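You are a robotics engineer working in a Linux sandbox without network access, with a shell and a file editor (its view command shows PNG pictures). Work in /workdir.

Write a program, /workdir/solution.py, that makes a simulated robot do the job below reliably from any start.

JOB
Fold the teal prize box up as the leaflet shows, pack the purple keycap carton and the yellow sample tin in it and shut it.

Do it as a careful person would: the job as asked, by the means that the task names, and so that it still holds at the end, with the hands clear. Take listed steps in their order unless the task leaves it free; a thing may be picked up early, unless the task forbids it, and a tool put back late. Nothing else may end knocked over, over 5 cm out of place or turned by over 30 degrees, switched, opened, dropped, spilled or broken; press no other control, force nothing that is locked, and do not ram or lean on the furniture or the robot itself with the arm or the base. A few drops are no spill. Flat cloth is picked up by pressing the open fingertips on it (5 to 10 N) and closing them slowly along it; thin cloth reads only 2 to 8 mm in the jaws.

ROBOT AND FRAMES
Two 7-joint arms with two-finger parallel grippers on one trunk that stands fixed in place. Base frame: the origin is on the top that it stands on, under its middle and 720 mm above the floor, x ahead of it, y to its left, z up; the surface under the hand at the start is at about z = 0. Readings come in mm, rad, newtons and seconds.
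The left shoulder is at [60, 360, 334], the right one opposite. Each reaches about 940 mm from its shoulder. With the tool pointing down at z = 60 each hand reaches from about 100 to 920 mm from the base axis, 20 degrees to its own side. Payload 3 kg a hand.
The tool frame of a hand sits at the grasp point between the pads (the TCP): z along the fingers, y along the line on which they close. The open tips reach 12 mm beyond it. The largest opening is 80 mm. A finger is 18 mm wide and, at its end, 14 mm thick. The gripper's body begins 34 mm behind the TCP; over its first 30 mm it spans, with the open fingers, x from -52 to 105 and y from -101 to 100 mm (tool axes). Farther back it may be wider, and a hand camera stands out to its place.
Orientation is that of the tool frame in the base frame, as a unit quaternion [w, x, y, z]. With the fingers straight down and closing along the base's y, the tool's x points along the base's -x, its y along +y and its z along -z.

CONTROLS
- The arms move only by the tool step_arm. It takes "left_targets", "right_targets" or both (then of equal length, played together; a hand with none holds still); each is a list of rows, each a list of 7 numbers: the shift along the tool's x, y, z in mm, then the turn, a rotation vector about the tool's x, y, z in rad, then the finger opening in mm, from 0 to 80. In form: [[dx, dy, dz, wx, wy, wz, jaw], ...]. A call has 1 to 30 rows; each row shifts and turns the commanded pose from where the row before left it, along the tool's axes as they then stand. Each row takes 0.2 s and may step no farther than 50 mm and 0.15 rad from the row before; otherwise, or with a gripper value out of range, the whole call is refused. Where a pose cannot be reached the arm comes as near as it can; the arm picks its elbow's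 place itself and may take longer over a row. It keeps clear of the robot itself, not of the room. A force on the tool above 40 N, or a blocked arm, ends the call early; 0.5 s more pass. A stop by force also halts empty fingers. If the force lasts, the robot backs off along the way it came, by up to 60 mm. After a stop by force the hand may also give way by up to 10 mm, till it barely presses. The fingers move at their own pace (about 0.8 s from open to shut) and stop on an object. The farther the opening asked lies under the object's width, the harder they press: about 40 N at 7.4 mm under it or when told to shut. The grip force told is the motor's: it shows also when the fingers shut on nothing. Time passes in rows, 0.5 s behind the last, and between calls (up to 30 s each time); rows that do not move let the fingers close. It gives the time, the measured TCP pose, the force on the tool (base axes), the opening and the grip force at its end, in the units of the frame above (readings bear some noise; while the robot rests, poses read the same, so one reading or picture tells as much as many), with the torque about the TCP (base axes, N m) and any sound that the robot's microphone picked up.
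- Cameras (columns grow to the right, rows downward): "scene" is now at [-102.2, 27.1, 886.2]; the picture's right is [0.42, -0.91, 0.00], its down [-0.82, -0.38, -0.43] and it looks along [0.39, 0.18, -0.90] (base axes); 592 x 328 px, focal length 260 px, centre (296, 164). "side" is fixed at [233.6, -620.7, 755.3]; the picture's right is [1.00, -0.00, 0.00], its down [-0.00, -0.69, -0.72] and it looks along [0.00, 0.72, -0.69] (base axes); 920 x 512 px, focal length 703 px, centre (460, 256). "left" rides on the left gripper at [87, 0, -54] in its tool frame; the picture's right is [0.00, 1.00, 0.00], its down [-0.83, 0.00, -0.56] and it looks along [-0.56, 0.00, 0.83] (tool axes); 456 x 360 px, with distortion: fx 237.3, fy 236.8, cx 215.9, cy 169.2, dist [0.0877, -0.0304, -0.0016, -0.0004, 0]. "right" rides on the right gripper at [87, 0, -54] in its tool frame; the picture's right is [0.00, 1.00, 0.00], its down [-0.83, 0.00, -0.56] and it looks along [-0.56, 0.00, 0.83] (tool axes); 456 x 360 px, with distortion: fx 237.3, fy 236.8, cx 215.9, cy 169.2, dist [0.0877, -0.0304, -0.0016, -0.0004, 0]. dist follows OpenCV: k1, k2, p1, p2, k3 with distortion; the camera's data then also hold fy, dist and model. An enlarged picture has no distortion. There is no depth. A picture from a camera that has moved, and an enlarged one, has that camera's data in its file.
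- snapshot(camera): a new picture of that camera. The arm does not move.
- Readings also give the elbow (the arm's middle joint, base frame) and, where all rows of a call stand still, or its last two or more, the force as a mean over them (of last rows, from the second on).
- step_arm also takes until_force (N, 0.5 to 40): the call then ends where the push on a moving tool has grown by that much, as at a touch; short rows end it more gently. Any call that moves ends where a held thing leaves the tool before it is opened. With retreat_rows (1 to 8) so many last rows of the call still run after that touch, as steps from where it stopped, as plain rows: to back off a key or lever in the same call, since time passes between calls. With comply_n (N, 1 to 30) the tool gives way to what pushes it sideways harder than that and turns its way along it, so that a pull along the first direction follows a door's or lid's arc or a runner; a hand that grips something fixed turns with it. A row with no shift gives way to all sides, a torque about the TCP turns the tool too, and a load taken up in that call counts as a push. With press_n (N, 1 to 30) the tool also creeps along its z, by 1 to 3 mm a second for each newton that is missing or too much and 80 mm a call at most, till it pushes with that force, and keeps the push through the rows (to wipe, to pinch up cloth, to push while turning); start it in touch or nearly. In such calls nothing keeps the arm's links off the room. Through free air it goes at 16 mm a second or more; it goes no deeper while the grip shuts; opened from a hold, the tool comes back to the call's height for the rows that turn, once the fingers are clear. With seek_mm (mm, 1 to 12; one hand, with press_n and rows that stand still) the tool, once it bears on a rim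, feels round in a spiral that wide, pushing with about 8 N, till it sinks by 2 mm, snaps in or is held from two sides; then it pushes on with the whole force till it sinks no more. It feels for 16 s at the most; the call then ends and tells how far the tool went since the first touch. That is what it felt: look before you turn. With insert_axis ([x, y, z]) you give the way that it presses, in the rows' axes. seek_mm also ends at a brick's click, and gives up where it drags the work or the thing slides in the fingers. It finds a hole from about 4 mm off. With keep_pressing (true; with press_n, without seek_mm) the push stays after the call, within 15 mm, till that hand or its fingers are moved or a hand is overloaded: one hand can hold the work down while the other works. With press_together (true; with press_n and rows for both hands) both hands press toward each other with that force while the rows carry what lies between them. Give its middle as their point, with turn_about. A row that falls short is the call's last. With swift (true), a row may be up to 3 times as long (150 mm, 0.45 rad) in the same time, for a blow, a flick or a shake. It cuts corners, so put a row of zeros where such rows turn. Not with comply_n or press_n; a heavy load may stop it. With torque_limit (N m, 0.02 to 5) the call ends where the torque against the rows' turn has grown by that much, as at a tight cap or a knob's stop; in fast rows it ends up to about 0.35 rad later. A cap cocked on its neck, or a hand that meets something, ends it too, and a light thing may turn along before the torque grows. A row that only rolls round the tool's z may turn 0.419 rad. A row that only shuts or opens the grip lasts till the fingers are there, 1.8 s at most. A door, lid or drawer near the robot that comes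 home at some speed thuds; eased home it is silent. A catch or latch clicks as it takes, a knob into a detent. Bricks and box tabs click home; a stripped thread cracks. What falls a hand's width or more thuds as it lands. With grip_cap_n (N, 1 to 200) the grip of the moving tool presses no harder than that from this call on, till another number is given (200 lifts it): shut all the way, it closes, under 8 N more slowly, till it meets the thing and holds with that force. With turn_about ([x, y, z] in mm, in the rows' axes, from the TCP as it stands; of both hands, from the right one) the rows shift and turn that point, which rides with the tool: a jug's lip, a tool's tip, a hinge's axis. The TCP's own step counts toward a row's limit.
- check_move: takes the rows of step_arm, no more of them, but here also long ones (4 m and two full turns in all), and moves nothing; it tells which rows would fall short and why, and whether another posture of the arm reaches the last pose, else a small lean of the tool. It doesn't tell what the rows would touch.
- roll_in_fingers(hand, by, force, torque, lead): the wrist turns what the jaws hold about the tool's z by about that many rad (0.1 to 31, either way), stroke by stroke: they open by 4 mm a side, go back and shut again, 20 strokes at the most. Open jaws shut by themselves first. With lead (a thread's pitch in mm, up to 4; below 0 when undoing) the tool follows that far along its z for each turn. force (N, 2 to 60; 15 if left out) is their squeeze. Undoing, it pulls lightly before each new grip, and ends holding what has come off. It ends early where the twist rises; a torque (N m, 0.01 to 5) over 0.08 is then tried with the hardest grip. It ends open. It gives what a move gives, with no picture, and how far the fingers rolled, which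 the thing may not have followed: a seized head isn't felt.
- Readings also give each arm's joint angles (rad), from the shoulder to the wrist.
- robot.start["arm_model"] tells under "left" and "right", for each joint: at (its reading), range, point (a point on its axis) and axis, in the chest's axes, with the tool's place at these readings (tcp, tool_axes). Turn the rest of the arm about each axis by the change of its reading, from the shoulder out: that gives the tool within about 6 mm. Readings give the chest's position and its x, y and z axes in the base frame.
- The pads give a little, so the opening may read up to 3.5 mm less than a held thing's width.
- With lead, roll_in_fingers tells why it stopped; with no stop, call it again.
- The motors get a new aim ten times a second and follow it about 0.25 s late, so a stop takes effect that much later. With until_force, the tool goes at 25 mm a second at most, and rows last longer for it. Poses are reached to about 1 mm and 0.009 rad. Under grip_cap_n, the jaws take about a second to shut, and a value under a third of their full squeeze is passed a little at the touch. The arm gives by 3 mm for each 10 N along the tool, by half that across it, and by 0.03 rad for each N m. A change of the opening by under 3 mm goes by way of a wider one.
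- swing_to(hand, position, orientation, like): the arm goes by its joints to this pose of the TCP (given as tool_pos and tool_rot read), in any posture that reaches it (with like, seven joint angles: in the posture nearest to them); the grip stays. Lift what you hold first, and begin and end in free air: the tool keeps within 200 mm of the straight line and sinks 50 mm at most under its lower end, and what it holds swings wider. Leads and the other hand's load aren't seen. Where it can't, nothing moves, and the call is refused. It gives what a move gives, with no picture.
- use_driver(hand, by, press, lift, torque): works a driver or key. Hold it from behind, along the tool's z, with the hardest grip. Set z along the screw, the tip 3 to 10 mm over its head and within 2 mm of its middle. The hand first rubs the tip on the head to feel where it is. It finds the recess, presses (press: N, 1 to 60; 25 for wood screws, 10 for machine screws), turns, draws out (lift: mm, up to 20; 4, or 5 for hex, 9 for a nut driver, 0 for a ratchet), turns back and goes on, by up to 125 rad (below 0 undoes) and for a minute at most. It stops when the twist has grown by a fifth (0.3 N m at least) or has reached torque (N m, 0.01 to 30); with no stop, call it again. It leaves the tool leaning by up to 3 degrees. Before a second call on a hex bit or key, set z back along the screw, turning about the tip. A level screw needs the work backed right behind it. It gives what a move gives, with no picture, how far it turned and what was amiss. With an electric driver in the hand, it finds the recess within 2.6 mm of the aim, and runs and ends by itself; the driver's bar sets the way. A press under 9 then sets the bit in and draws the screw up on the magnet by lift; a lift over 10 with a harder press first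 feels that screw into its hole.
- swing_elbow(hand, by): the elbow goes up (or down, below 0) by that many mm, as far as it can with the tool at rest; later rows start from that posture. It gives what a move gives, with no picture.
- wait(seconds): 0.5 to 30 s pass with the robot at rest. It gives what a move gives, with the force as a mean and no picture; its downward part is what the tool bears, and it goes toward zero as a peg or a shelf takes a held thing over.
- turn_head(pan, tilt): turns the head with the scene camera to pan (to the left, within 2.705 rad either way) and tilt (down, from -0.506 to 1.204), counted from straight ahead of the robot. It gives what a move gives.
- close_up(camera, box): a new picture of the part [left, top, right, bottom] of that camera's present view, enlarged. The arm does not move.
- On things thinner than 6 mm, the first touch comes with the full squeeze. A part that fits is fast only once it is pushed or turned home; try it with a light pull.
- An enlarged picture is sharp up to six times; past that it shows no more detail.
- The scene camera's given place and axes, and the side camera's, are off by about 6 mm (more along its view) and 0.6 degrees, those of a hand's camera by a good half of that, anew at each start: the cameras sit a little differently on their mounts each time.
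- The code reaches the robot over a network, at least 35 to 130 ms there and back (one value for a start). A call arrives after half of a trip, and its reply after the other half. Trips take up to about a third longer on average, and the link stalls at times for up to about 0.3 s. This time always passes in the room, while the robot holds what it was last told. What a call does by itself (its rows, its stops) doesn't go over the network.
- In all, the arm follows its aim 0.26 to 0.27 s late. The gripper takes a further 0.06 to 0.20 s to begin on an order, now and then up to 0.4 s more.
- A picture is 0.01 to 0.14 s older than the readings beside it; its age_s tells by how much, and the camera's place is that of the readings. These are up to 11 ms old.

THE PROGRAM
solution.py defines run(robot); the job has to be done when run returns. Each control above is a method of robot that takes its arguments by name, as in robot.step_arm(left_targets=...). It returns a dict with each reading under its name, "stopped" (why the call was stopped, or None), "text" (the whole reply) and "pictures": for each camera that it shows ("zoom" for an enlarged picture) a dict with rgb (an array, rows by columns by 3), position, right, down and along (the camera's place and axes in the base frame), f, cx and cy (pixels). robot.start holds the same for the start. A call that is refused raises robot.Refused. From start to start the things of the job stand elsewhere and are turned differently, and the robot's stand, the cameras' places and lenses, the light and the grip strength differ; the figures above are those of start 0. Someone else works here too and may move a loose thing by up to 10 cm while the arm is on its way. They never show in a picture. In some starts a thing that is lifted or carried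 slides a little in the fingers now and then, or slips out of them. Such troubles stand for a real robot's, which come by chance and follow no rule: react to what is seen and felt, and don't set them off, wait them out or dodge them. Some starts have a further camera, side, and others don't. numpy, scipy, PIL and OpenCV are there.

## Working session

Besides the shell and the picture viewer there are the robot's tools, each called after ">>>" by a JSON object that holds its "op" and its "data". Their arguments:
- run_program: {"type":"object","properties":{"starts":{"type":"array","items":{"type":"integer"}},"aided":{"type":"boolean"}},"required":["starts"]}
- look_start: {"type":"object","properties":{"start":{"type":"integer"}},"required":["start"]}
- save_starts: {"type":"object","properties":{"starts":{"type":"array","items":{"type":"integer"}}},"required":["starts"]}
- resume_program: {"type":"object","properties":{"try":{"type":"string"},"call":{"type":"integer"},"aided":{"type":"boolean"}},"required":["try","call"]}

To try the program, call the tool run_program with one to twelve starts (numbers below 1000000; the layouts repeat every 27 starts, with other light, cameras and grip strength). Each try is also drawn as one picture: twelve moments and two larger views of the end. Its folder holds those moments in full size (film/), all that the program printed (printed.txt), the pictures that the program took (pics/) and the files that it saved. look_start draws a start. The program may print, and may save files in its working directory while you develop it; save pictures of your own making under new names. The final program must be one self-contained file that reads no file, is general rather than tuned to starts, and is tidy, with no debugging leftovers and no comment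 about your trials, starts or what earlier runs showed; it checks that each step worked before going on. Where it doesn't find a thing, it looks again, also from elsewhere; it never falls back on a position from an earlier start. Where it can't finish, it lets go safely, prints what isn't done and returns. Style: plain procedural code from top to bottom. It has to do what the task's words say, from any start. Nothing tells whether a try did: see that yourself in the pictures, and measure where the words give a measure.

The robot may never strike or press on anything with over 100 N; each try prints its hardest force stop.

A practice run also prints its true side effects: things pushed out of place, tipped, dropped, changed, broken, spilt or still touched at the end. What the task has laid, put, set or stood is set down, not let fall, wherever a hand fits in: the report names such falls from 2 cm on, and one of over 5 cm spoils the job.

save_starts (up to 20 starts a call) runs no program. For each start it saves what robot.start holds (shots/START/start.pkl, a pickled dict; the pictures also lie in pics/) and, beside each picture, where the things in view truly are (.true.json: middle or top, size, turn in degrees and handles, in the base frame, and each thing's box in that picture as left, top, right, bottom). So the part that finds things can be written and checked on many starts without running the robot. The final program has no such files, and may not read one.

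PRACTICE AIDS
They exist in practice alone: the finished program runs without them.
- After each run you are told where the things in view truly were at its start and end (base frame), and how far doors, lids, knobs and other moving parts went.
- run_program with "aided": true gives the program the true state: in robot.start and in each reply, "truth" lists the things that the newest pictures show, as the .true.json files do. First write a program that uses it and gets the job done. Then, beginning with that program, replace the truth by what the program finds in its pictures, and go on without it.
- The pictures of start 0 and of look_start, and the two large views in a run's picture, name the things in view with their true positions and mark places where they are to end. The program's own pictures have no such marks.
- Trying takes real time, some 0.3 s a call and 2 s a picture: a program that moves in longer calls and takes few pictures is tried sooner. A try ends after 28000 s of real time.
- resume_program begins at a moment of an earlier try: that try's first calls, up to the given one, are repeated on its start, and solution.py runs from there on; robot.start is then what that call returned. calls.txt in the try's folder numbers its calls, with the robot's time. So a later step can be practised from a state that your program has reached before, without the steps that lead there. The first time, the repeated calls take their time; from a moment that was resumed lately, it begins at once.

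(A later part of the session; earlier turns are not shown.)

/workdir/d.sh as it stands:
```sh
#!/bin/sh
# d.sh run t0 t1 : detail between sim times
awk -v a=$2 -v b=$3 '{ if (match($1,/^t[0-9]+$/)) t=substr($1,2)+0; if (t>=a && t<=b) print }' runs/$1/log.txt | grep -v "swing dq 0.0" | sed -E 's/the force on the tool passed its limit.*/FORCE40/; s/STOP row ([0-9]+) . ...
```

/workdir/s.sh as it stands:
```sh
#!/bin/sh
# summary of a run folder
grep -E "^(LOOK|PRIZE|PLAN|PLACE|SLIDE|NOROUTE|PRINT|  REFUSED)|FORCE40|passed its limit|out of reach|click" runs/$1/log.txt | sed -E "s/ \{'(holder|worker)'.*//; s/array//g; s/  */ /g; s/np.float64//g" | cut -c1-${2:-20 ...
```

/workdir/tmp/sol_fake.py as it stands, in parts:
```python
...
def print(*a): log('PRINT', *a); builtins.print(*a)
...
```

```bash
cd /workdir; ./d.sh 061_start2 830 900 | sed -E 's/ (LBE|RBE)=[0-9]+//g' | cut -c1-140
```

```text
 t831 r [-89.8 53.8 105.2] e [-0.3 -0.2 0.2] F [ 0.2 -0.2 0.1] j 43.5 
 t833 l [ 0.4 -205.8 104.8] e [ 0.4 0.2 -0.2] F [-0.5 0.1 0.6] j 0.0 
LOOK 33 hover pic 63 share 0.96 len 966 moved [-0.7 -2.2 -0.2] err [ 0.2 -2.4 -0. ] 
 t834 r [-91.2 53. 70.1] e [-1.7 -1. 1.1] F [ 0. -0.1 1.2] j 43.5 
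 t836 r [-89.4 55.3 44.6] e [ 0.1 1.3 -0.4] F [0.5 0.5 0.6] j 43.5 
 t838 r [-89.3 55.3 45.4] e [0.2 1.3 0.4] F [-1. -0. 5.4] j 2.6 
 > pinched IW=0 LFE=82 LLW=0 LS=89 RFE=83 RS=74 @[[280, 101, 2], 90, 0] 
 t839 r [-88.5 55.5 45.1] e [1. 1.5 0. ] F [-3.7 3.1 19.4] j 2.6 
 t840 l [ 1. -204.8 35.9] e [1. 1.2 0.7] F [ 0.1 0.4 -0.9] j 0.0 
 t842 l [ -0.5 -207.3 15.8] e [-0.5 -1.3 0.6] F [0.2 0. 0.1] j 0.0 
 t844 l [ -1.5 -207.7 12.4] e [-1.5 -1.7 0. ] F [-0.7 -0.5 0.5] j 0.0 TOUCH 6
 t845 l [ -1.1 -206.4 13.8] e [-1.1 -1.4 0.2] F [ 0. 0. -0.7] j 0.0 
 t846 l [ -1.3 -205.3 13.6] e [-1.3 -0.8 0.2] F [ 0.9 -0.1 -0.5] j 0.0 
 t849 l [ -1.1 -198.4 13.1] e [-1.1 0. -0.3] F [ 0.7 -0.9 0.8] j 0.0 TOUCH 13
 edge error -1.5639005153268286 table 1.1999999999999993
 t850 l [ 1. -196.4 14.4] e [ 1. -4. 0.9] F [ 3.2 -11.6 0.2] j 0.0 
 t852 l [ 0.5 -194.8 26.5] e [ 0.5 -3.9 0.6] F [ 2.8 -10.3 0.6] j 0.0 
 > 15 FW=3 IW=4 LFE=82 LLW=0 LS=90 RFE=83 RS=74 WT=4 @[[279, 102, 2], 90, 0] 
 t855 l [ -0.1 -165.9 62.8] e [-0.1 -3.1 4.2] F [ 4.9 -9. 11.5] j 0.0 
 > lifted IW=20 LFE=82 LLW=0 LS=90 RFE=83 RS=74 WT=44 @[[278, 102, 2], 90, 0] 
 t857 l [ -1.8 -202. 37.1] e [-1.8 0.9 -0.9] F [ 0.5 -0.2 -0.2] j 0.0 
 > rest IW=6 LFE=82 LLW=0 LS=90 RFE=83 RS=74 WT=18 @[[279, 102, 2], 90, 0] 
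 t858 l [ -1.9 -229.6 35.9] e [-1.9 0.3 -2.1] F [-0.4 0.8 0. ] j 0.0 
 t860 l [ 57.7 -226.9 18.9] e [-2.3 -0.9 -0.3] F [ 0. -3.9 2.2] j 58.1 
 t865 l [ 59.7 -163.5 86.6] e [-0.3 -0.3 -0.1] F [ 0.3 -2.2 0.4] j 58.2 
 > 90 FW=30 IW=17 LFE=84 LLW=0 LS=89 RFE=83 RS=74 WT=44 @[[278, 103, 2], 91, 0] 
 t868 l [ 59.7 -92.9 102.6] e [-0.3 -0.8 0.4] F [-1.3 -1.6 2.1] j 58.1 
 > 132 FW=81 IW=13 LFE=89 LLW=0 LS=90 RFE=87 RS=74 WT=38 @[[278, 103, 2], 91, 0] 
 t870 l [ 59. -71. 93.3] e [-1. -1.3 1.2] F [-0.8 -3.3 0.9] j 58.1 
 > 156 FW=91 IW=16 LFE=90 LLW=0 LS=90 RFE=103 RS=76 WT=45 @[[277, 104, 2], 92, 0] 
 t873 l [ 58.4 -61.3 73.5] e [-1.6 -1.2 2.7] F [ 3.1 -3.1 7.9] j 58.0 
 > 180 FW=91 IW=27 LFE=100 LLW=0 LS=90 RFE=110 RS=82 WT=59 @[[277, 104, 2], 92, 0] 
 t874 l [ 58.1 -61.6 59.6] e [-1.9 0.5 3.1] F [ 3.6 2.6 14.5] j 58.8 
 > 200 FW=91 IW=29 LFE=98 LLW=0 LS=90 RFE=108 RS=92 WT=77 @[[277, 104, 1], 92, 0] 
 t876 l [ 58.9 -67.1 45.8] e [-1.1 1.5 0.4] F [0.8 1. 2.6] j 58.3 
 > 220 FW=90 IW=50 LFE=90 LLW=0 LS=90 RFE=93 RS=88 WT=83 @[[277, 104, 2], 91, 0] 
 t878 l [ 58.3 -71.8 40.3] e [-1.7 2.3 0.3] F [0.5 2.1 3. ] j 58.6 
 > 235 FW=88 IW=55 LFE=90 LLW=0 LS=90 RFE=89 RS=89 WT=87 @[[278, 104, 2], 91, 0] 
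 t879 l [ 58.8 -76.7 24.4] e [-1.2 0.2 0.2] F [-0.4 1.4 0.9] j 58.6 
 > down FW=89 IW=63 LFE=90 LLW=0 LS=90 RFE=90 RS=90 WT=96 @[[279, 103, 2], 91, 0] 
 t880 l [ 60.8 -53.6 24.7] e [0.8 0.3 0.5] F [ 0.7 -2. 0.2] j 44.0 
 t882 l [ 60.3 -62.9 24.5] e [0.3 0. 0.3] F [ 1. -0.9 1. ] j 26.1 
 > 26 FW=89 IW=63 LFE=90 LLW=0 LS=90 RFE=90 RS=90 WT=96 @[[280, 103, 2], 90, 0] 
 t884 l [ 60.6 -69.3 26.7] e [ 0.6 -2.4 2.5] F [ 3.5 -5.3 3.8] j 8.9 
 > 0 FW=90 IW=109 LFE=90 LLW=0 LS=90 RFE=90 RS=88 WT=71 @[[279, 103, 2], 91, 0] 
 t886 l [ 59.8 -70.1 26.8] e [-0.2 -0.3 2.6] F [7.6 0.1 8. ] j 9.2 
 > 4 FW=90 IW=111 LFE=90 LLW=0 LS=90 RFE=90 RS=88 WT=69 @[[280, 102, 2], 90, 0] 
 t887 l [ 59.4 -71.3 26.5] e [-0.6 1.3 2.4] F [4.8 1.9 5.8] j 10.2 
 > 8 FW=90 IW=112 LFE=90 LLW=0 LS=90 RFE=90 RS=88 WT=68 @[[280, 102, 2], 90, 0] 
 t889 l [ 59.2 -71.7 26. ] e [-0.8 -0.8 1.8] F [1.1 0.2 2.6] j 9.0 
 > 0 FW=90 IW=103 LFE=90 LLW=0 LS=90 RFE=90 RS=89 WT=78 @[[281, 102, 2], 90, 0] 
 t891 l [ 60.1 -71. 25.9] e [ 0.1 -0.7 1.7] F [1.1 0. 6.7] j 9.1 ['heard: click, click']
 > -3 FW=90 IW=101 LFE=90 LLW=0 LS=90 RFE=90 RS=89 WT=80 @[[280, 102, 2], 90, 0] 
 t893 l [ 58.6 -70.8 23.2] e [-1.4 0.1 -1. ] F [ 0.4 0.7 -0.3] j 10.6 
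 t896 l [ 58.4 -71.3 21.6] e [-1.6 -0.4 0. ] F [ 3.5 7.7 25.6] j 10.6 
 > pressed FW=90 IW=90 LFE=90 LLW=0 LS=90 RFE=90 RS=89 WT=90 @[[280, 102, 1], 90, 0] 
 t898 l [ 58.7 -71.1 22. ] e [-1.3 -0.2 0.4] F [ 0.8 -0.4 -0.2] j 29.7 
 > done FW=90 IW=90 LFE=90 LLW=0 LS=90 RFE=90 RS=89 WT=89 @[[280, 103, 2], 90, 0] 
 t899 l [ 58.8 -69.9 96.9] e [-1.2 1. -8.1] F [ 0.2 -0.5 -0.1] j 29.7 
 t900 l [ 60. -70.8 104.5] e [ 0. 0.1 -0.5] F [-0.5 -0.1 -0.1] j 29.7 
```

```bash
cd /workdir; ./d.sh 061_start9 700 775 | sed -E 's/ (LBE|RBE)=[0-9]+//g' | cut -c1-140
```

```text
 t706 r [-89.4 54.1 105.1] e [0.1 0.1 0.1] F [-0.9 0.6 -0.6] j 43.9 
 t707 l [ 0.2 -206.5 105. ] e [ 0.2 -0.5 0. ] F [ 0. 0.1 -0.4] j 0.1 
LOOK 24 hover pic 53 share 0.95 len 910 moved [1.1 0.6 0.3] err [ 1.8 -1.5 -0. ] 
 t709 r [-89.1 53.8 70.1] e [ 0.4 -0.2 1.1] F [-0.1 0.1 -0.7] j 43.9 
 t710 r [-89.4 54.1 45.1] e [0.1 0.1 0.1] F [-0.3 0.9 0.1] j 43.9 
 t713 r [-89.4 53.9 46.1] e [ 0.1 -0.1 1.1] F [-0.4 0.4 2.5] j 2.7 
 > pinched IW=0 LFE=83 LS=90 RFE=85 RS=75 WT=-0 @[[279, -183, 2], -179, 0] 
 t715 r [-89.7 53.9 46. ] e [-0.2 -0.1 0. ] F [ 1.4 2.5 16.8] j 2.7 
 t716 l [ -0.3 -206.3 35.7] e [-0.3 -0.3 0.5] F [-0.1 -0.4 -0.3] j 0.1 
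 t717 l [ -0.6 -206.1 15. ] e [-0.6 -0.1 -0.2] F [ 0.5 0.3 -0.8] j 0.1 
 t719 l [ 0. -206.3 12.5] e [ 0. -0.3 0. ] F [-0.3 -0.2 0.3] j 0.1 TOUCH 6
 t720 l [ -0.2 -205.2 13.5] e [-0.2 -0.2 -0.2] F [-0.3 -0.4 -0.9] j 0.1 
 t721 l [ -0.3 -205. 14.6] e [-0.3 -0.5 0.7] F [0.3 0.3 0.1] j 0.1 
 t724 l [ 0.7 -198.9 14.4] e [0.7 0. 0.5] F [ 0.1 -0.4 -0.9] j 0.1 TOUCH 10
 edge error -1.1276082170294988 table 1.6999999999999993
 t725 l [ 1.1 -197. 13.6] e [ 1.1 -4.1 0.7] F [ 3.2 -12.2 4.3] j 0.1 
 t727 l [ 1.6 -195.3 23.8] e [ 1.6 -3.9 -1.5] F [ 2.9 -10.7 -0.9] j 0.1 
 > 15 FW=2 IW=3 LFE=83 LS=90 RFE=85 RS=75 WT=3 @[[280, -185, 2], -179, 0] 
 t730 l [ 1.7 -165.1 61.1] e [ 1.7 -1.8 3.1] F [ 4.2 -7.6 10. ] j 0.1 
 > lifted IW=53 LFE=83 LS=90 RFE=85 RS=75 WT=14 @[[280, -185, 2], -179, 0] 
 t732 l [ -0.5 -203.5 38.1] e [-0.5 -0. 0.7] F [ 0.2 -0.5 0. ] j 0.1 
 > rest FW=1 IW=22 LFE=83 LS=90 RFE=85 RS=75 WT=2 @[[280, -185, 2], -179, 0] 
 t734 l [ -0.8 -229.9 38.1] e [-0.8 0.6 0.7] F [-0.9 0. 0.7] j 0.1 
 t736 l [ 59.3 -226.3 20.1] e [-0.7 0.2 0.9] F [-0.3 -2.1 -0.8] j 58.3 
 t741 l [ 60.2 -163.1 87.2] e [0.2 0.6 0.5] F [ 0.2 -2.6 0.9] j 58.1 
 > 90 FW=34 IW=46 LFE=85 LS=90 RFE=85 RS=75 WT=14 @[[279, -185, 2], -179, 0] 
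 t744 l [ 59.9 -92.1 103.2] e [-0.1 0.4 1. ] F [-1. -0.7 0.3] j 58.2 
 > 132 FW=87 IW=36 LFE=90 LS=90 RFE=89 RS=74 WT=10 @[[279, -185, 2], -179, 0] 
 t747 l [ 59.9 -69.4 92.8] e [-0.1 0.7 0.7] F [ 0.7 -4.5 1.7] j 57.7 
 > 156 FW=91 IW=50 LFE=90 LS=90 RFE=95 RS=76 WT=16 @[[279, -185, 2], -178, 0] 
 t749 l [ 60.5 -61.2 75.6] e [ 0.5 -0.7 4.8] F [ 1.3 -8.2 10.6] j 57.4 
 > 180 FW=92 IW=75 LFE=117 LS=90 RFE=97 RS=78 WT=12 @[[278, -186, 1], -178, 0] 
 t751 l [ 59.8 -59.5 68.1] e [-0.2 3.1 11.6] F [ 3. -7.1 26.3] j 57.5 
 > 200 FW=92 IW=83 LFE=122 LS=90 RFE=97 RS=79 WT=13 @[[279, -186, 1], -178, 0] 
 t752 l [ 60.2 -64.7 53.4] e [0.2 4.3 8. ] F [-0.5 0. 16.7] j 58.6 
 > 220 FW=90 IW=107 LFE=90 LS=90 RFE=91 RS=82 WT=15 @[[279, -186, 1], -178, 0] 
 t754 l [ 59.8 -67.9 47.8] e [-0.2 6.7 7.8] F [ 2. 3.3 15.1] j 58.8 
 > 235 FW=89 IW=110 LFE=90 LS=90 RFE=90 RS=83 WT=21 @[[279, -186, 1], -178, 0] 
 t756 l [ 59.3 -70. 33.4] e [-0.7 7.3 9.2] F [ 0. 7. 14.9] j 59.1 
 > down FW=89 IW=113 LFE=90 LS=90 RFE=90 RS=85 WT=34 @[[279, -186, 1], -178, 0] 
 t757 l [ 60.5 -51.2 26.7] e [0.5 3.1 2.5] F [-0.9 -0.3 5.9] j 44.3 
 t758 l [ 60.4 -60.2 26.9] e [0.4 3.1 2.7] F [-2.4 1.3 4.8] j 34.7 
 > 26 FW=90 IW=119 LFE=90 LS=89 RFE=90 RS=85 WT=28 @[[278, -182, 2], -179, 0] 
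 t761 l [ 61.3 -68.4 26.3] e [ 1.3 -1. 2.1] F [ 4.1 -8.6 8.5] j 8.9 
 > 0 FW=91 IW=122 LFE=90 LS=90 RFE=90 RS=88 WT=57 @[[278, -185, 1], -178, 0] 
 t762 l [ 61.2 -69.1 26. ] e [1.2 1.2 1.8] F [ 2.2 -0.2 3.1] j 9.3 
 > 4 FW=90 IW=122 LFE=90 LS=90 RFE=90 RS=88 WT=58 @[[279, -185, 2], -178, 0] 
 t764 l [ 60.4 -70.6 25.9] e [0.4 2.4 1.8] F [-0.5 2. 1.7] j 10.4 
 > 8 FW=90 IW=121 LFE=90 LS=90 RFE=90 RS=88 WT=58 @[[279, -184, 2], -179, 0] 
 t766 l [ 60. -70.9 25.5] e [-0. 0.4 1.3] F [ 0.6 -2.1 2.9] j 8.8 
 > 0 FW=90 IW=119 LFE=90 LS=90 RFE=90 RS=88 WT=60 @[[279, -184, 2], -179, 0] 
 t767 l [ 60.1 -70.8 25.7] e [ 0.1 -0.1 1.5] F [-0. -2.1 0.8] j 8.9 
 > -3 FW=90 IW=119 LFE=90 LS=90 RFE=90 RS=88 WT=61 @[[279, -184, 2], -179, 0] 
 t769 l [ 59.6 -70.6 25.6] e [-0.4 0.7 1.4] F [-0.9 2. 1.8] j 11.5 
 t771 l [ 59.6 -70. 24. ] e [-0.4 1.3 0. ] F [ 3.1 -4.9 24.5] j 12.6 
 > pressed FW=90 IW=108 LFE=90 LS=90 RFE=90 RS=88 WT=68 @[[279, -183, 1], -179, 0] 
 t774 l [ 59.5 -70.3 25.4] e [-0.5 1. 1.4] F [0.1 1.7 1.4] j 30.4 
 > done FW=89 IW=107 LFE=90 LS=90 RFE=90 RS=87 WT=57 @[[279, -183, 2], -179, 0] 
 t775 l [ 59.5 -71.1 95.4] e [-0.5 0.2 -9.6] F [ 0.6 1.1 -0.3] j 30.4 
```

```bash
cd /workdir; grep "PLAN back" runs/061_start2/log.txt | cut -c1-250; ./d.sh 061_start2 950 975 | sed -E 's/ (LBE|RBE|LFE|RFE|IW|WT|FW|LLW)=[0-9]+//g' | cut -c1-140; cat runs/061_start2/calls.txt | sed -n '1,3p'; grep -n -B1 -A1 -E "^ *[0-9]+.* 81[0-9]\." runs/061_start2/calls.txt | head
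```

```text
PLAN back wall 22 t 941.8 [416.2 181.3 100.7] {'worker': ('right', array([  0., 130.,   0.]), array([ 0. , -0.9, -0.4]), array([ 0. ,  0.4, -0.9]))}
 t950 r [-89.2 -53.6 70. ] e [ 0.3 -1.4 1.2] F [ 0.4 -0.4 0. ] j 43.5 
 t951 r [-89.8 -40.7 45.7] e [-0.3 1.3 -1.3] F [-0.1 0.2 -0.6] j 43.5 
 t953 r [-89.8 -40.8 45.7] e [-0.3 1.2 -1.3] F [-0.8 -0.4 -0.3] j 2.5 
 > pinched LS=90 RS=89 @[[417, 178, 2], 100, 0] 
 t956 r [-87.6 24.6 116.7] e [1.9 1.7 0.2] F [-0.9 0.1 3.5] j 2.4 
 > 44 BW=44 LS=89 RS=89 @[[395, 177, 55], 99, 44] 
 t959 r [-88.3 119.9 122.4] e [ 1.2 -0.1 1.6] F [-1.5 0.2 13.1] j 2.4 
 > 89 BW=89 LS=89 RS=89 @[[345, 167, 78], 99, 88] 
 t961 r [-90.1 16.4 111.8] e [-0.6 1.4 -0.7] F [1.1 1.2 1.5] j 2.4 
 > 40 BW=39 LS=89 RS=89 @[[398, 175, 50], 99, 39] 
 t964 r [-88.8 -41. 50.2] e [0.7 1. 3.2] F [-1.4 1.9 8.3] j 2.4 
 > 0 BW=29 LS=90 RS=89 @[[411, 178, 12], 100, 8] 
 t966 r [-88.8 -41.3 50.2] e [0.7 0.7 3.2] F [-0.1 -1.3 0.2] j 29.7 
 > done BW=25 LS=90 RS=89 @[[411, 179, 2], 100, 0] 
 t967 r [-90.5 -40.9 104.4] e [-1. 1.1 -0.6] F [-0.3 -0.4 0. ] j 29.7 
 t968 r [-89.5 -43.3 105.7] e [-0. -1.3 0.7] F [ 0.5 -0.7 -0.7] j 29.7 
LOOK 38 park pic 71 share 0.94 len 2800 moved [2.9 5.3 0.8] err [ 0.8 -2.7 0.5] {'BW': (24, 24, 25.3)}
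PLACE [ 240. 260. -160.] score 22 effort 416 room 17 free 4026
SLIDE right left side 11 [240. 260. 200.]
1 1.7 s step_arm
2 3.3 s step_arm
3 6.3 s swing_to
428-428 806.7 s step_arm
429:429 810.1 s step_arm
430:430 811.7 s step_arm
431:431 813.5 s step_arm
432:432 814.3 s swing_to
433:433 816.6 s swing_to
434:434 819.0 s swing_to
435:435 819.1 s close_up
436-436 823.4 s swing_to
```

```bash
cd /workdir; ./d.sh 061_start5 770 800 | sed -E 's/ (LBE|RBE)=[0-9]+//g' | cut -c1-130 | tail -n +8; echo; ./d.sh 061_start23 865 900 | sed -E 's/ (LBE|RBE)=[0-9]+//g' | cut -c1-130 | tail -n +6
```

```text
 t780 l [ 1.1 -194.6 24.8] e [ 1.1 -3.6 -0.8] F [ 2.9 -10.5 0.5] j 0.0 
 > 15 FW=3 IW=3 LFE=83 LS=90 RFE=85 RS=75 WT=4 @[[300, -121, 2], 152, 0] 
 t783 l [ 0.7 -165. 60.8] e [ 0.7 -2.1 2.5] F [ 6. -6.4 8.9] j 0.0 
 > lifted IW=52 LFE=83 LS=90 RFE=85 RS=75 WT=14 @[[300, -121, 2], 151, 0] 
 t785 l [ -0.9 -202.5 36.7] e [-0.9 0.5 -1. ] F [ 0.5 -0.4 -0.3] j 0.0 
 > rest IW=22 LFE=83 LS=90 RFE=85 RS=75 WT=3 @[[300, -120, 2], 151, 0] 
 t786 l [ -1. -229.9 36.9] e [-1. 0.1 -0.8] F [ 0.8 -0.5 -0.1] j 0.0 
 t788 l [ 59. -226. 19.3] e [-1. 0. 0.1] F [-0.1 -1.5 0.1] j 57.3 
 t793 l [ 59.6 -163.1 87.5] e [-0.4 0.2 0.8] F [ 1.1 -3. 0.9] j 57.0 
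 > 90 FW=32 IW=47 LFE=85 LS=90 RFE=85 RS=75 WT=15 @[[301, -120, 2], 151, 0] 
 t796 l [ 59.5 -91.8 102.8] e [-0.5 0.3 0.6] F [-0.4 -0.6 0.8] j 57.7 
 > 132 FW=85 IW=38 LFE=89 LS=90 RFE=88 RS=75 WT=11 @[[301, -120, 2], 151, 0] 
 t798 l [ 60. -70.4 92.7] e [ 0. -0.6 0.6] F [ 0.1 -3.5 1.6] j 57.3 
 > 156 FW=91 IW=50 LFE=90 LS=90 RFE=96 RS=76 WT=16 @[[300, -120, 2], 152, 0] 

 t871 r [ -1.3 -197.8 24.4] e [-1.3 -3.3 -1.4] F [-1.8 -6.1 -0.1] j 0.0 
 > 15 FW=4 IW=2 LFE=84 LS=73 RFE=82 RS=90 WT=2 @[[341, 177, 2], 1, 0] 
 t874 r [ -0.5 -167.6 59.3] e [-0.5 -1.2 0.8] F [-0.3 -5. 5.4] j 0.0 
 > lifted IW=43 LFE=84 LS=73 RFE=82 RS=90 WT=24 @[[342, 178, 2], 1, 0] 
 t876 r [ -0.5 -207.2 36.5] e [-0.5 -0.6 -1.4] F [ 0.2 -0.1 0.5] j 0.0 
 > rest IW=18 LFE=84 LS=73 RFE=82 RS=90 WT=8 @[[342, 178, 2], 1, 0] 
 t877 r [ -0.5 -233.7 36.9] e [-0.5 -0.1 -1. ] F [0.2 0.3 0.7] j 0.0 
 t879 r [ -61.4 -228.7 19.7] e [-1.4 1. 0.5] F [-0.7 -0.5 0.4] j 57.5 
 t884 r [ -60.3 -167.7 86.5] e [-0.3 -0.8 -0.2] F [-0.1 -2.5 0.6] j 57.0 
 > 90 FW=32 IW=38 LFE=84 LS=73 RFE=84 RS=89 WT=22 @[[342, 178, 2], 1, 0] 
 t887 r [-60.5 -96.1 102.5] e [-0.5 -0.4 0.3] F [ 0.5 -0.5 1. ] j 57.3 
 > 132 FW=84 IW=32 LFE=88 LS=73 RFE=89 RS=90 WT=18 @[[342, 178, 2], 0, 0] 
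 t890 r [-60.1 -74.5 91.4] e [-0.1 -1.1 -0.7] F [-0.7 -4.2 2.5] j 56.4 
 > 156 FW=91 IW=41 LFE=100 LS=74 RFE=92 RS=90 WT=25 @[[341, 178, 2], 0, 0] 
 t892 r [-60.4 -65.6 76.9] e [-0.4 -1.8 6.1] F [ -3.7 -11.5 17.4] j 55.2 
 > 180 FW=92 IW=62 LFE=103 LS=77 RFE=145 RS=89 WT=20 @[[341, 179, 1], 0, 0] 
 t894 r [-60.2 -64.7 71.4] e [-0.2 1.1 14.9] F [ -7.3 -13.2 36.1] j 54.7 
 > 200 FW=92 IW=68 LFE=105 LS=79 RFE=151 RS=90 WT=22 @[[341, 179, 1], -1, 0] 
 t895 r [-59.7 -64.4 72.8] e [0. 0. 0.] F [-0.1 2.1 5.9] j 55.8 STOP row 3 FORCE40
PRINT front wall: the right hand was stopped or fell short
 t896 r [-60.8 -64.3 102.4] e [-1.1 0. -2.6] F [0. 0.4 0.2] j 58.0 
 t897 l [91.2 53. 44.8] e [-0.1 -0.4 -0.1] F [ 1. -0.4 -0.1] j 26.1 
 t898 l [ 90.3 52.8 105.7] e [-1. -0.6 0.7] F [ 0.2 0.2 -0.1] j 26.1 
```

```bash
cd /workdir; ./d.sh 061_start2 205 245 | cut -c1-130 | tail -n +3; for s in 2 5 9 23; do grep -E "> (peak|done)" runs/061_start$s/log.txt | head -4 | cut -c1-60; done
```

```text
 t207 l [-156.3 -0.2 14. ] e [-0.2 -0.2 0.4] F [0.4 0.3 0.5] j 0.0 
 t208 l [-155.2 0.3 14.1] e [0.4 0.3 0.9] F [ 0.2 -0.2 -0.4] j 0.0 
 t211 l [-149.4 -0.2 15.2] e [ 0. -0.2 2. ] F [-0.2 0.4 -0.1] j 0.0 TOUCH 12
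 edge error -1.6748520192658933 table 1.0
 t212 l [-147.9 -0.4 14.2] e [-4.5 -0.4 2. ] F [-7.8 -0.8 -0.2] j 0.0 
 t214 l [-145. -1.1 26.4] e [-3.1 -1.1 2.1] F [-10.1 -1.6 -0.7] j 0.0 
 > 15 LS=16 @[[316, 156, 2], 156, 0] 
 t217 l [-129.3 -0.5 51.3] e [-2.3 -0.5 3.2] F [-7.3 0.6 2.7] j 0.0 
 > lifted LS=49 RS=2 @[[315, 156, 2], 156, 0] 
 t219 l [-153.8 1.4 35.6] e [0.9 1.4 1.2] F [0.4 0.3 0. ] j 0.0 
 > rest BW=1 LS=21 RS=2 @[[315, 156, 2], 156, 0] 
 t220 l [-148.7 0.6 20.5] e [ 0.4 0.6 -0.5] F [-0.6 0.9 -0.2] j 0.0 
 t223 l [-117.7 0.7 46. ] e [-0.8 0.7 2.3] F [-3.9 0.5 -0.2] j 0.0 
 > 70 BW=1 LS=64 RS=2 @[[315, 156, 2], 156, 0] 
 t226 l [-76.2 -0.4 42.5] e [-1.4 -0.4 2.2] F [-2.6 -1.5 2.1] j 0.1 
 > peak BW=1 LBE=-0 LS=125 RS=2 @[[315, 156, 2], 156, 0] 
 t234 l [-126.6 -0.5 44.4] e [ 1.4 -0.5 1.8] F [ 0.2 -0.5 1.2] j 0.1 
 t235 l [-128.6 -0.1 84.9] e [-0.6 -0.1 2.3] F [-0.6 0.7 -0.3] j 0.1 
 > done BW=1 LBE=-0 LS=72 RS=2 @[[315, 156, 2], 156, 0] 
 t236 l [-127.6 0.4 113.8] e [0.4 0.4 1.2] F [ 0.7 0.2 -0.6] j 0.1 
 t236 l [-155.9 0.8 105. ] e [1.2 0.8 0. ] F [-0.3 -0.3 0.2] j 0.1 
 t238 r [81. -2.6 92.9] e [ 1.3 -2.6 -12.1] F [0.6 0.6 0. ] j 75.9 
 t238 r [ 79.4 0.5 103.7] e [-0.3 0.5 -1.3] F [-0.4 -0.2 0. ] j 75.9 
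 t239 r [ 79.4 0.4 103.6] e [-0.2 0.4 -1.4] F [ 0.7 -0.8 0.3] j 75.9 
NOROUTE left [[0.45, 0.24, 0.13, 2.45, -0.07, 0.45, -2.9], [-1.15, -0.3, 0.0, 2.2, 0.0, 1.25, -0.5], [1.8, 0.51, -0.51, 2.1, -0.03
    > peak LS=2 @[[317, 152, 2], 156, 0] 
    > done LS=2 @[[317, 153, 2], 156, 0] 
    > peak BW=1 LBE=-0 LS=125 RS=2 @[[315, 156, 2], 156, 0] 
    > done BW=1 LBE=-0 LS=72 RS=2 @[[315, 156, 2], 156, 0] 
    > peak LS=129 @[[206, -157, 2], -176, 0] 
    > done LS=75 @[[206, -157, 2], -176, 0] 
    > peak LS=75 RS=130 @[[298, -64, 2], 150, 0] 
    > done LS=75 RS=75 @[[298, -64, 2], 150, 0] 
    > peak LS=3 @[[268, -178, 2], -175, 0] 
    > done LS=3 @[[268, -178, 2], -175, 0] 
    > peak LS=128 @[[267, -179, 2], -175, 0] 
    > done LS=74 @[[267, -179, 2], -175, 0] 
    > peak RS=7 @[[277, 190, 2], -7, 0] 
    > done RS=7 @[[277, 190, 2], -7, 0] 
    > peak RS=7 @[[277, 192, 2], -7, 0] 
    > done RS=7 @[[277, 192, 2], -7, 0] 
```

```bash
cd /workdir; for s in 2 5 9 23; do echo "== $s"; grep -B4 -A6 "edge error" runs/061_start$s/log.txt | sed -E 's/the force on the tool passed its limit.*/FORCE40/; s/STOP row ([0-9]+) .*(changed by|line|push).*/TOUCH \1/; s/  */ /g; s/ @.*//; s/ j 0.[0-9]//' | awk '/^--/{print ""; next} {printf "%s |", $0}' | python3 -c "
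import sys,re
for line in sys.stdin:
    parts=[p.strip() for p in line.split('|') if p.strip()]
    if len(parts)<10: continue
    def f(p):
        n=[float(x) for x in re.findall(r'-?\d+\.?\d*',p.split(' ',2)[2])]
        return n
    try:
        tb=f(parts[0]); tc=f(parts[3]); sq=f(parts[5]); a15=f(parts[6]); top=f(parts[8])
    except Exception as e: print('?',e); continue
    i=0 if abs(tc[0])>abs(tc[1])*0.6 and abs(tc[0])>50 else 1
    import math
    print(parts[0].split()[0], 'tab %.1f touch %.1f | sq z %.1f F %.1f Fz %.1f | 15: z %.1f ez %.1f F %.1f Fz %.1f | top ez %.1f F %.1f Fz %.1f |'%(tb[2],tc[2],sq[2],sq[6+i],sq[8],a15[2],a15[5],a15[6+i],a15[8],top[5],top[6+i],top[8]), parts[9][2:50])
"; done
```

```text
== 2
t126 tab 12.4 touch 12.7 | sq z 15.6 F -9.6 Fz -0.9 | 15: z 25.3 ez -0.5 F -7.9 Fz -1.5 | top ez -0.1 F -1.2 Fz -0.4 | lifted LS=2
t206 tab 12.4 touch 15.2 | sq z 14.2 F -7.8 Fz -0.2 | 15: z 26.4 ez 2.1 F -10.1 Fz -0.7 | top ez 3.2 F -7.3 Fz 2.7 | lifted LS=49 RS=2
t461 tab 12.3 touch 13.8 | sq z 13.8 F 10.7 Fz -0.4 | 15: z 25.1 ez -0.2 F 12.4 Fz 0.2 | top ez 3.1 F 11.6 Fz 7.2 | lifted LBE=-0 LS=72 RS=46
t844 tab 12.4 touch 13.1 | sq z 14.4 F -11.6 Fz 0.2 | 15: z 26.5 ez 0.6 F -10.3 Fz 0.6 | top ez 4.2 F -9.0 Fz 11.5 | lifted IW=20 LBE=83 LFE=82 LLW=0 LS=90 RBE=85 RF
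t1035 tab 12.6 touch 14.3 | sq z 13.2 F -12.7 Fz 0.5 | 15: z 22.9 ez 0.4 F -11.6 Fz -1.4 | top ez 2.6 F -13.3 Fz 6.5 | lifted BW=25 FW=90 IW=90 LBE=83 LFE=90 LLW=42 LS
t1106 tab 12.3 touch 12.2 | sq z 12.4 F 16.9 Fz 4.3 | 15: z 21.1 ez -2.1 F 11.9 Fz -0.9 | top ez 0.4 F 11.1 Fz 6.6 | lifted BW=25 FW=90 IW=90 LBE=83 LFE=90 LLW=95 LS
t1175 tab 12.5 touch 13.7 | sq z 12.8 F 12.2 Fz 0.3 | 15: z 21.9 ez -1.2 F 12.9 Fz -0.3 | top ez 3.1 F 15.8 Fz 11.6 | lifted BW=24 FW=90 IW=90 LBE=83 LFE=90 LLW=95 LS
== 5
t154 tab 12.3 touch 13.7 | sq z 13.5 F -13.1 Fz -0.2 | 15: z 25.4 ez 0.3 F -12.1 Fz 0.1 | top ez 2.3 F -11.7 Fz 6.2 | lifted LS=45
t262 tab 12.5 touch 13.3 | sq z 13.2 F 12.4 Fz 0.9 | 15: z 23.8 ez -2.2 F 13.4 Fz -1.3 | top ez 1.4 F 13.7 Fz 9.4 | lifted LS=75 RS=45
t772 tab 12.4 touch 13.6 | sq z 13.6 F -11.7 Fz 5.1 | 15: z 24.8 ez -0.8 F -10.5 Fz 0.5 | top ez 2.5 F -6.4 Fz 8.9 | lifted IW=52 LBE=84 LFE=83 LS=90 RBE=86 RFE=85 R
t902 tab 15.2 touch 16.6 | sq z 16.5 F -1.3 Fz 3.9 | 15: z 27.5 ez -0.1 F -0.6 Fz 0.0 | top ez -0.1 F 0.3 Fz -0.1 | lifted FW=68 IW=51 LBE=84 LFE=88 LS=90 RBE=86 RF
== 9
t115 tab 12.6 touch 14.4 | sq z 14.0 F -11.7 Fz 0.3 | 15: z 25.2 ez -0.4 F -9.3 Fz -0.8 | top ez -0.5 F 0.1 Fz -0.3 | lifted LS=3
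t189 tab 12.5 touch 14.1 | sq z 13.6 F -10.9 Fz -0.4 | 15: z 25.5 ez 0.2 F -9.1 Fz -0.2 | top ez 1.4 F -7.6 Fz 2.5 | lifted LS=49
t349 tab 12.2 touch 12.6 | sq z 12.7 F 12.5 Fz 0.8 | 15: z 24.0 ez -0.9 F 13.1 Fz -1.5 | top ez 2.7 F 14.5 Fz 10.0 | lifted LS=74 RS=46
t719 tab 12.5 touch 14.4 | sq z 13.6 F -12.2 Fz 4.3 | 15: z 23.8 ez -1.5 F -10.7 Fz -0.9 | top ez 3.1 F -7.6 Fz 10.0 | lifted IW=53 LBE=85 LFE=83 LS=90 RBE=84 RFE=85 R
t848 tab 12.5 touch 13.5 | sq z 15.0 F -2.7 Fz 4.7 | 15: z 25.5 ez -0.7 F 1.0 Fz -0.2 | top ez 0.5 F 0.3 Fz 0.3 | lifted FW=52 IW=68 LBE=84 LFE=87 LLW=0 LS=90 RBE
== 23
t148 tab 12.4 touch 14.5 | sq z 13.7 F 11.3 Fz 0.2 | 15: z 25.2 ez 0.9 F 9.6 Fz -1.4 | top ez 1.0 F 0.9 Fz 0.0 | lifted RS=7
t385 tab 12.4 touch 13.8 | sq z 14.7 F 13.5 Fz 1.4 | 15: z 26.0 ez 0.5 F 7.6 Fz 0.5 | top ez 0.5 F 4.5 Fz -0.7 | lifted LS=1 RS=53
t459 tab 12.5 touch 13.5 | sq z 12.5 F -10.9 Fz -0.4 | 15: z 23.9 ez -2.0 F -9.2 Fz -0.7 | top ez 1.3 F -12.2 Fz 7.3 | lifted LS=44 RS=75
t864 tab 12.4 touch 12.5 | sq z 12.5 F -7.7 Fz 0.6 | 15: z 24.4 ez -1.4 F -6.1 Fz -0.1 | top ez 0.8 F -5.0 Fz 5.4 | lifted IW=43 LBE=83 LFE=84 LS=73 RBE=85 RFE=82 R
```

```bash
cd /workdir; grep -h -o "the force on the tool passed its limit.*" runs/061_start*/full.txt | cut -c1-260 | head -12; ls runs/061_start2 | grep -v look; grep -h -o "passed its limit a[^.]*" runs/0[2-5]*/full.txt | sort | uniq -c | sort -k6 -n | tail -12
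```

```text
the force on the tool passed its limit at 40 N (the readings are from after the stop); the commanded pose is now the measured one 
the force on the tool passed its limit at 40 N (the readings are from after the stop); the commanded pose is now the measured one 
the force on the tool passed its limit at 41 N (the readings are from after the stop); the commanded pose is now the measured one 
the force on the tool passed its limit at 40 N (the readings are from after the stop); the commanded pose is now the measured one 
the force on the tool passed its limit at 41 N (the readings are from after the stop); the commanded pose is now the measured one 
the force on the tool passed its limit at 42 N (the readings are from after the stop); the commanded pose is now the measured one 
the force on the tool passed its limit at 40 N (the readings are from after the stop); the commanded pose is now the measured one 
calls.txt
film
film.png
full.txt
log.txt
pics
printed.txt
route676584.pkl
route682730.pkl
solution.py
     33 passed its limit at 40 N (the readings are from after the stop); the commanded pose is now the measured one 
      2 passed its limit at 42 N (the readings are from after the stop); the commanded pose is now the measured one 
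      1 passed its limit at 43 N (the readings are from after the stop); the commanded pose is now the measured one 
      3 passed its limit at 44 N (the readings are from after the stop); the commanded pose is now the measured one 
      1 passed its limit at 45 N (the readings are from after the stop); the commanded pose is now the measured one 
      1 passed its limit at 46 N (the readings are from after the stop) (hand on the other arm); the commanded pose is now the measured one 
```

```bash
cd /workdir; ./s.sh 061_start23 150 | sed -n 3,14p; ./d.sh 061_start2 118 132 | cut -c1-120
```

```text
LOOK 1 hover pic 8 share 1.00 len 476 moved [ 1.4 0.4 -0. ] err [-0.9 -0.8 -0.7] 
LOOK 2 park pic 9 share 0.95 len 1456 moved [-13.3 -12.4 -5.1] err [-1.6 1.4 -0.1] 
SLIDE left [ 99. 203. 3.] 6 [300. 200. 0.]
LOOK 3 hover pic 10 share 1.00 len 462 moved [-0.3 -1.5 -0.3] err [-1.9 -0.2 -0.4] 
LOOK 4 park pic 11 share 0.97 len 1344 moved [-21.1 -11.2 -7.2] err [-0.2 0.7 -0.2] 
PLAN right side 15 t 113.4 [278.9 188.8 -7.2]
NOROUTE left [[-1.12, -0.3, -0.03, 2.2, -0.01, 1.25, -0.49], [0.47, 0.11, -0.0, 2.66, 0.0, 0.37, 0.35], [1.89, 0.51, -0.56, 2.13, 0.0, 0.55, 1.52]]
LOOK 5 hover pic 13 share 1.00 len 910 moved [-1.7 -0.7 0.2] err [-1.9 0.1 0. ] 
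NOROUTE left [[0.39, 0.1, 0.08, 2.67, -0.03, 0.38, 0.37], [-1.15, -0.3, 0.0, 2.2, 0.0, 1.25, -0.5], [1.86, 0.5, -0.52, 2.14, -0.04, 0.55, 1.55]]
LOOK 6 park pic 16 share 0.97 len 2282 moved [ 0.3 2.5 -0.2] err [ 0.6 0.8 -0.1] {'RS': (4, 4, 7.4)}
PLAN right side 15 t 199.7 [277.7 190.7 -7.1]
NOROUTE left [[-1.17, -0.3, 0.02, 2.2, 0.0, 1.25, -0.51], [0.47, 0.1, 0.0, 2.67, -0.0, 0.37, 0.34], [1.89, 0.51, -0.55, 2.13, 0.0, 0.55, 1.52]]
 t118 r [59.2 -0.8 22.4] e [-0. -0.8 0.6] F [0.4 0.2 0.6] j 75.9 
 t120 r [59.5 -0.6 18.1] e [ 0.2 -0.6 0. ] F [ 0.2 -0. 0.7] j 75.9 TOUCH 10
 t122 r [59.5 -0.9 17.7] e [ 0.3 -0.9 0. ] F [-1.5 7.9 25.4] j 76.0 
 t123 l [-156.2 -0.3 33.4] e [ 0.9 -0.3 -1.8] F [-0.3 -1.4 0. ] j 0.0 
 t124 l [-157.9 0.6 17.2] e [-0.8 0.6 2. ] F [ 0.5 -0.6 -1. ] j 0.0 
 t126 l [-157.8 0.2 12.4] e [-0.7 0.2 0. ] F [-0.3 0.5 1. ] j 0.0 TOUCH 8
 t128 l [-157.1 0.7 14. ] e [-1. 0.7 0.4] F [-0.4 -0.5 -0.2] j 0.0 
 t128 l [-157.2 0.4 13. ] e [-1.6 0.4 -0.2] F [ 1.2 -0.5 -0.1] j 0.0 
 t131 l [-151.3 1.1 12.7] e [-0. 1.1 -0.5] F [ 0.1 0.5 -0.9] j 0.0 TOUCH 8
 edge error 0.18778905903736387 table 1.0
 t132 l [-149.5 0.1 15.6] e [-4.3 0.1 1.9] F [-9.6 -1.2 -0.9] j 0.0 
```

```bash
cd /workdir; for s in 2 5; do grep -E "> (forked|peak|nudged|done)|PLAN" runs/061_start$s/log.txt | awk '/PLAN/{p=($0 ~ /ear/)} p' | sed -E 's/ @.*//; s/\{.*//' | cut -c1-80 | head -20; done; ./d.sh 061_start5 680 696 | cut -c1-130
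```

```text
PLAN right back ear 21 t 504.5 [280.7  99.5   0.2] 
    > forked LS=72 RBE=4 RS=79
    > peak IW=1 LS=72 RBE=146 RS=76
    > nudged IW=1 LS=72 RBE=88 RS=81 WT=-1
    > done IW=1 LS=72 RBE=86 RS=75 WT=-1
PLAN right front ear 19 t 571.4 [282.5  98.9  -0.2] 
    > forked IW=1 LS=72 RBE=85 RFE=4 RS=77 WT=-1
    > peak FW=1 IW=1 LS=72 RBE=85 RFE=144 RS=75
    > nudged FW=1 IW=1 LS=72 RBE=85 RFE=86 RS=81
    > done FW=1 IW=1 LS=72 RBE=85 RFE=83 RS=75
PLAN left front ear 18 t 638.6 [283.3 100.2  -0.1] 
    > forked FW=1 IW=1 LFE=5 LS=80 RBE=85 RFE=83 RS=75
    > peak BW=-1 FW=1 IW=1 LFE=142 LS=76 L=1 RBE=85 RFE=83 RS=75
    > nudged FW=1 IW=1 LFE=87 LS=80 RBE=85 RFE=83 RS=75
    > done FW=1 IW=1 LFE=83 LS=72 RBE=85 RFE=83 RS=75
PLAN left back ear 21 t 723.4 [343.  176.3  40.2] 
    > forked LBE=5 LFE=83 LLW=0 LS=80 RBE=85 RFE=83 RS=75
    > peak FW=-1 IW=1 LBE=142 LFE=83 LLW=0 LS=74 RBE=85 RFE=83 RS=75
    > nudged IW=0 LBE=86 LFE=83 LLW=0 LS=81 RBE=85 RFE=83 RS=75 WT=-0
    > done IW=1 LBE=83 LFE=83 LLW=0 LS=73 RBE=85 RFE=83 RS=75 WT=-0
PLAN left back ear 21 t 309.2 [ 298.2  -61.1 -209.3] 
PLAN left back ear 23 t 336.4 [ 304.6  -63.5 -210.6] 
PLAN left back ear 17 t 359.0 [ 304.   -63.2 -210.5] 
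PLAN left front ear 19 t 421.9 [ 286.8 -141.7 -180.2] 
    > forked LFE=5 LS=80 RS=74
    > peak BW=-1 LFE=143 LS=75 L=1 RS=74
    > nudged LFE=87 LS=82 RS=74
    > done LFE=83 LS=75 RS=74
PLAN right front ear 17 t 485.5 [ 287.4 -143.3 -180.7] 
    > forked LFE=83 LS=75 RS=76
    > peak LFE=83 LS=75 RFE=146 RS=74
    > nudged LFE=83 LS=75 RFE=85 RS=81
    > done LFE=83 LS=75 RFE=85 RS=75
PLAN left back ear 18 t 545.5 [ 281.7 -144.1 -179.3] 
    > forked LBE=1 LFE=83 LS=81 RFE=85 RS=75
    > peak LBE=145 LFE=83 LS=76 RFE=85 RS=75
    > nudged LBE=88 LFE=83 LS=81 RFE=85 RS=75
    > done LBE=84 LFE=83 LS=75 RFE=85 RS=75
PLAN right back ear 19 t 649.5 [ 242.9 -236.3 -309.4] 
    > forked LBE=84 LFE=83 LS=75 RBE=1 RFE=85 RS=76
 t684 l [73.6 38.1 46.3] e [ 0.6 -0.1 1. ] F [0.4 0.2 0.4] j 5.3 
 > peak IW=1 LBE=84 LFE=83 LS=75 RBE=148 RFE=85 RS=74 WT=-0 @[[240, -240, 2], 50, 0] 
 t692 l [54.2 76.5 48.2] e [0.2 0.6 0.5] F [-0.6 0. -0.3] j 5.0 
 t693 l [54.9 77.2 48. ] e [0. 0. 0.] F [ 1.8 0.4 -0.8] j 2.6 STOP row 1 FORCE40
PRINT right back ear: the left hand was stopped or fell short
 t694 l [54.6 77.1 48.1] e [-0.3 -0.1 0.1] F [ 0.3 -0.1 -0.7] j 25.6 
 t696 l [ 54.4 77.2 104.5] e [-0.5 -0. -0.5] F [ 0.4 0. -1.2] j 25.6 
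```

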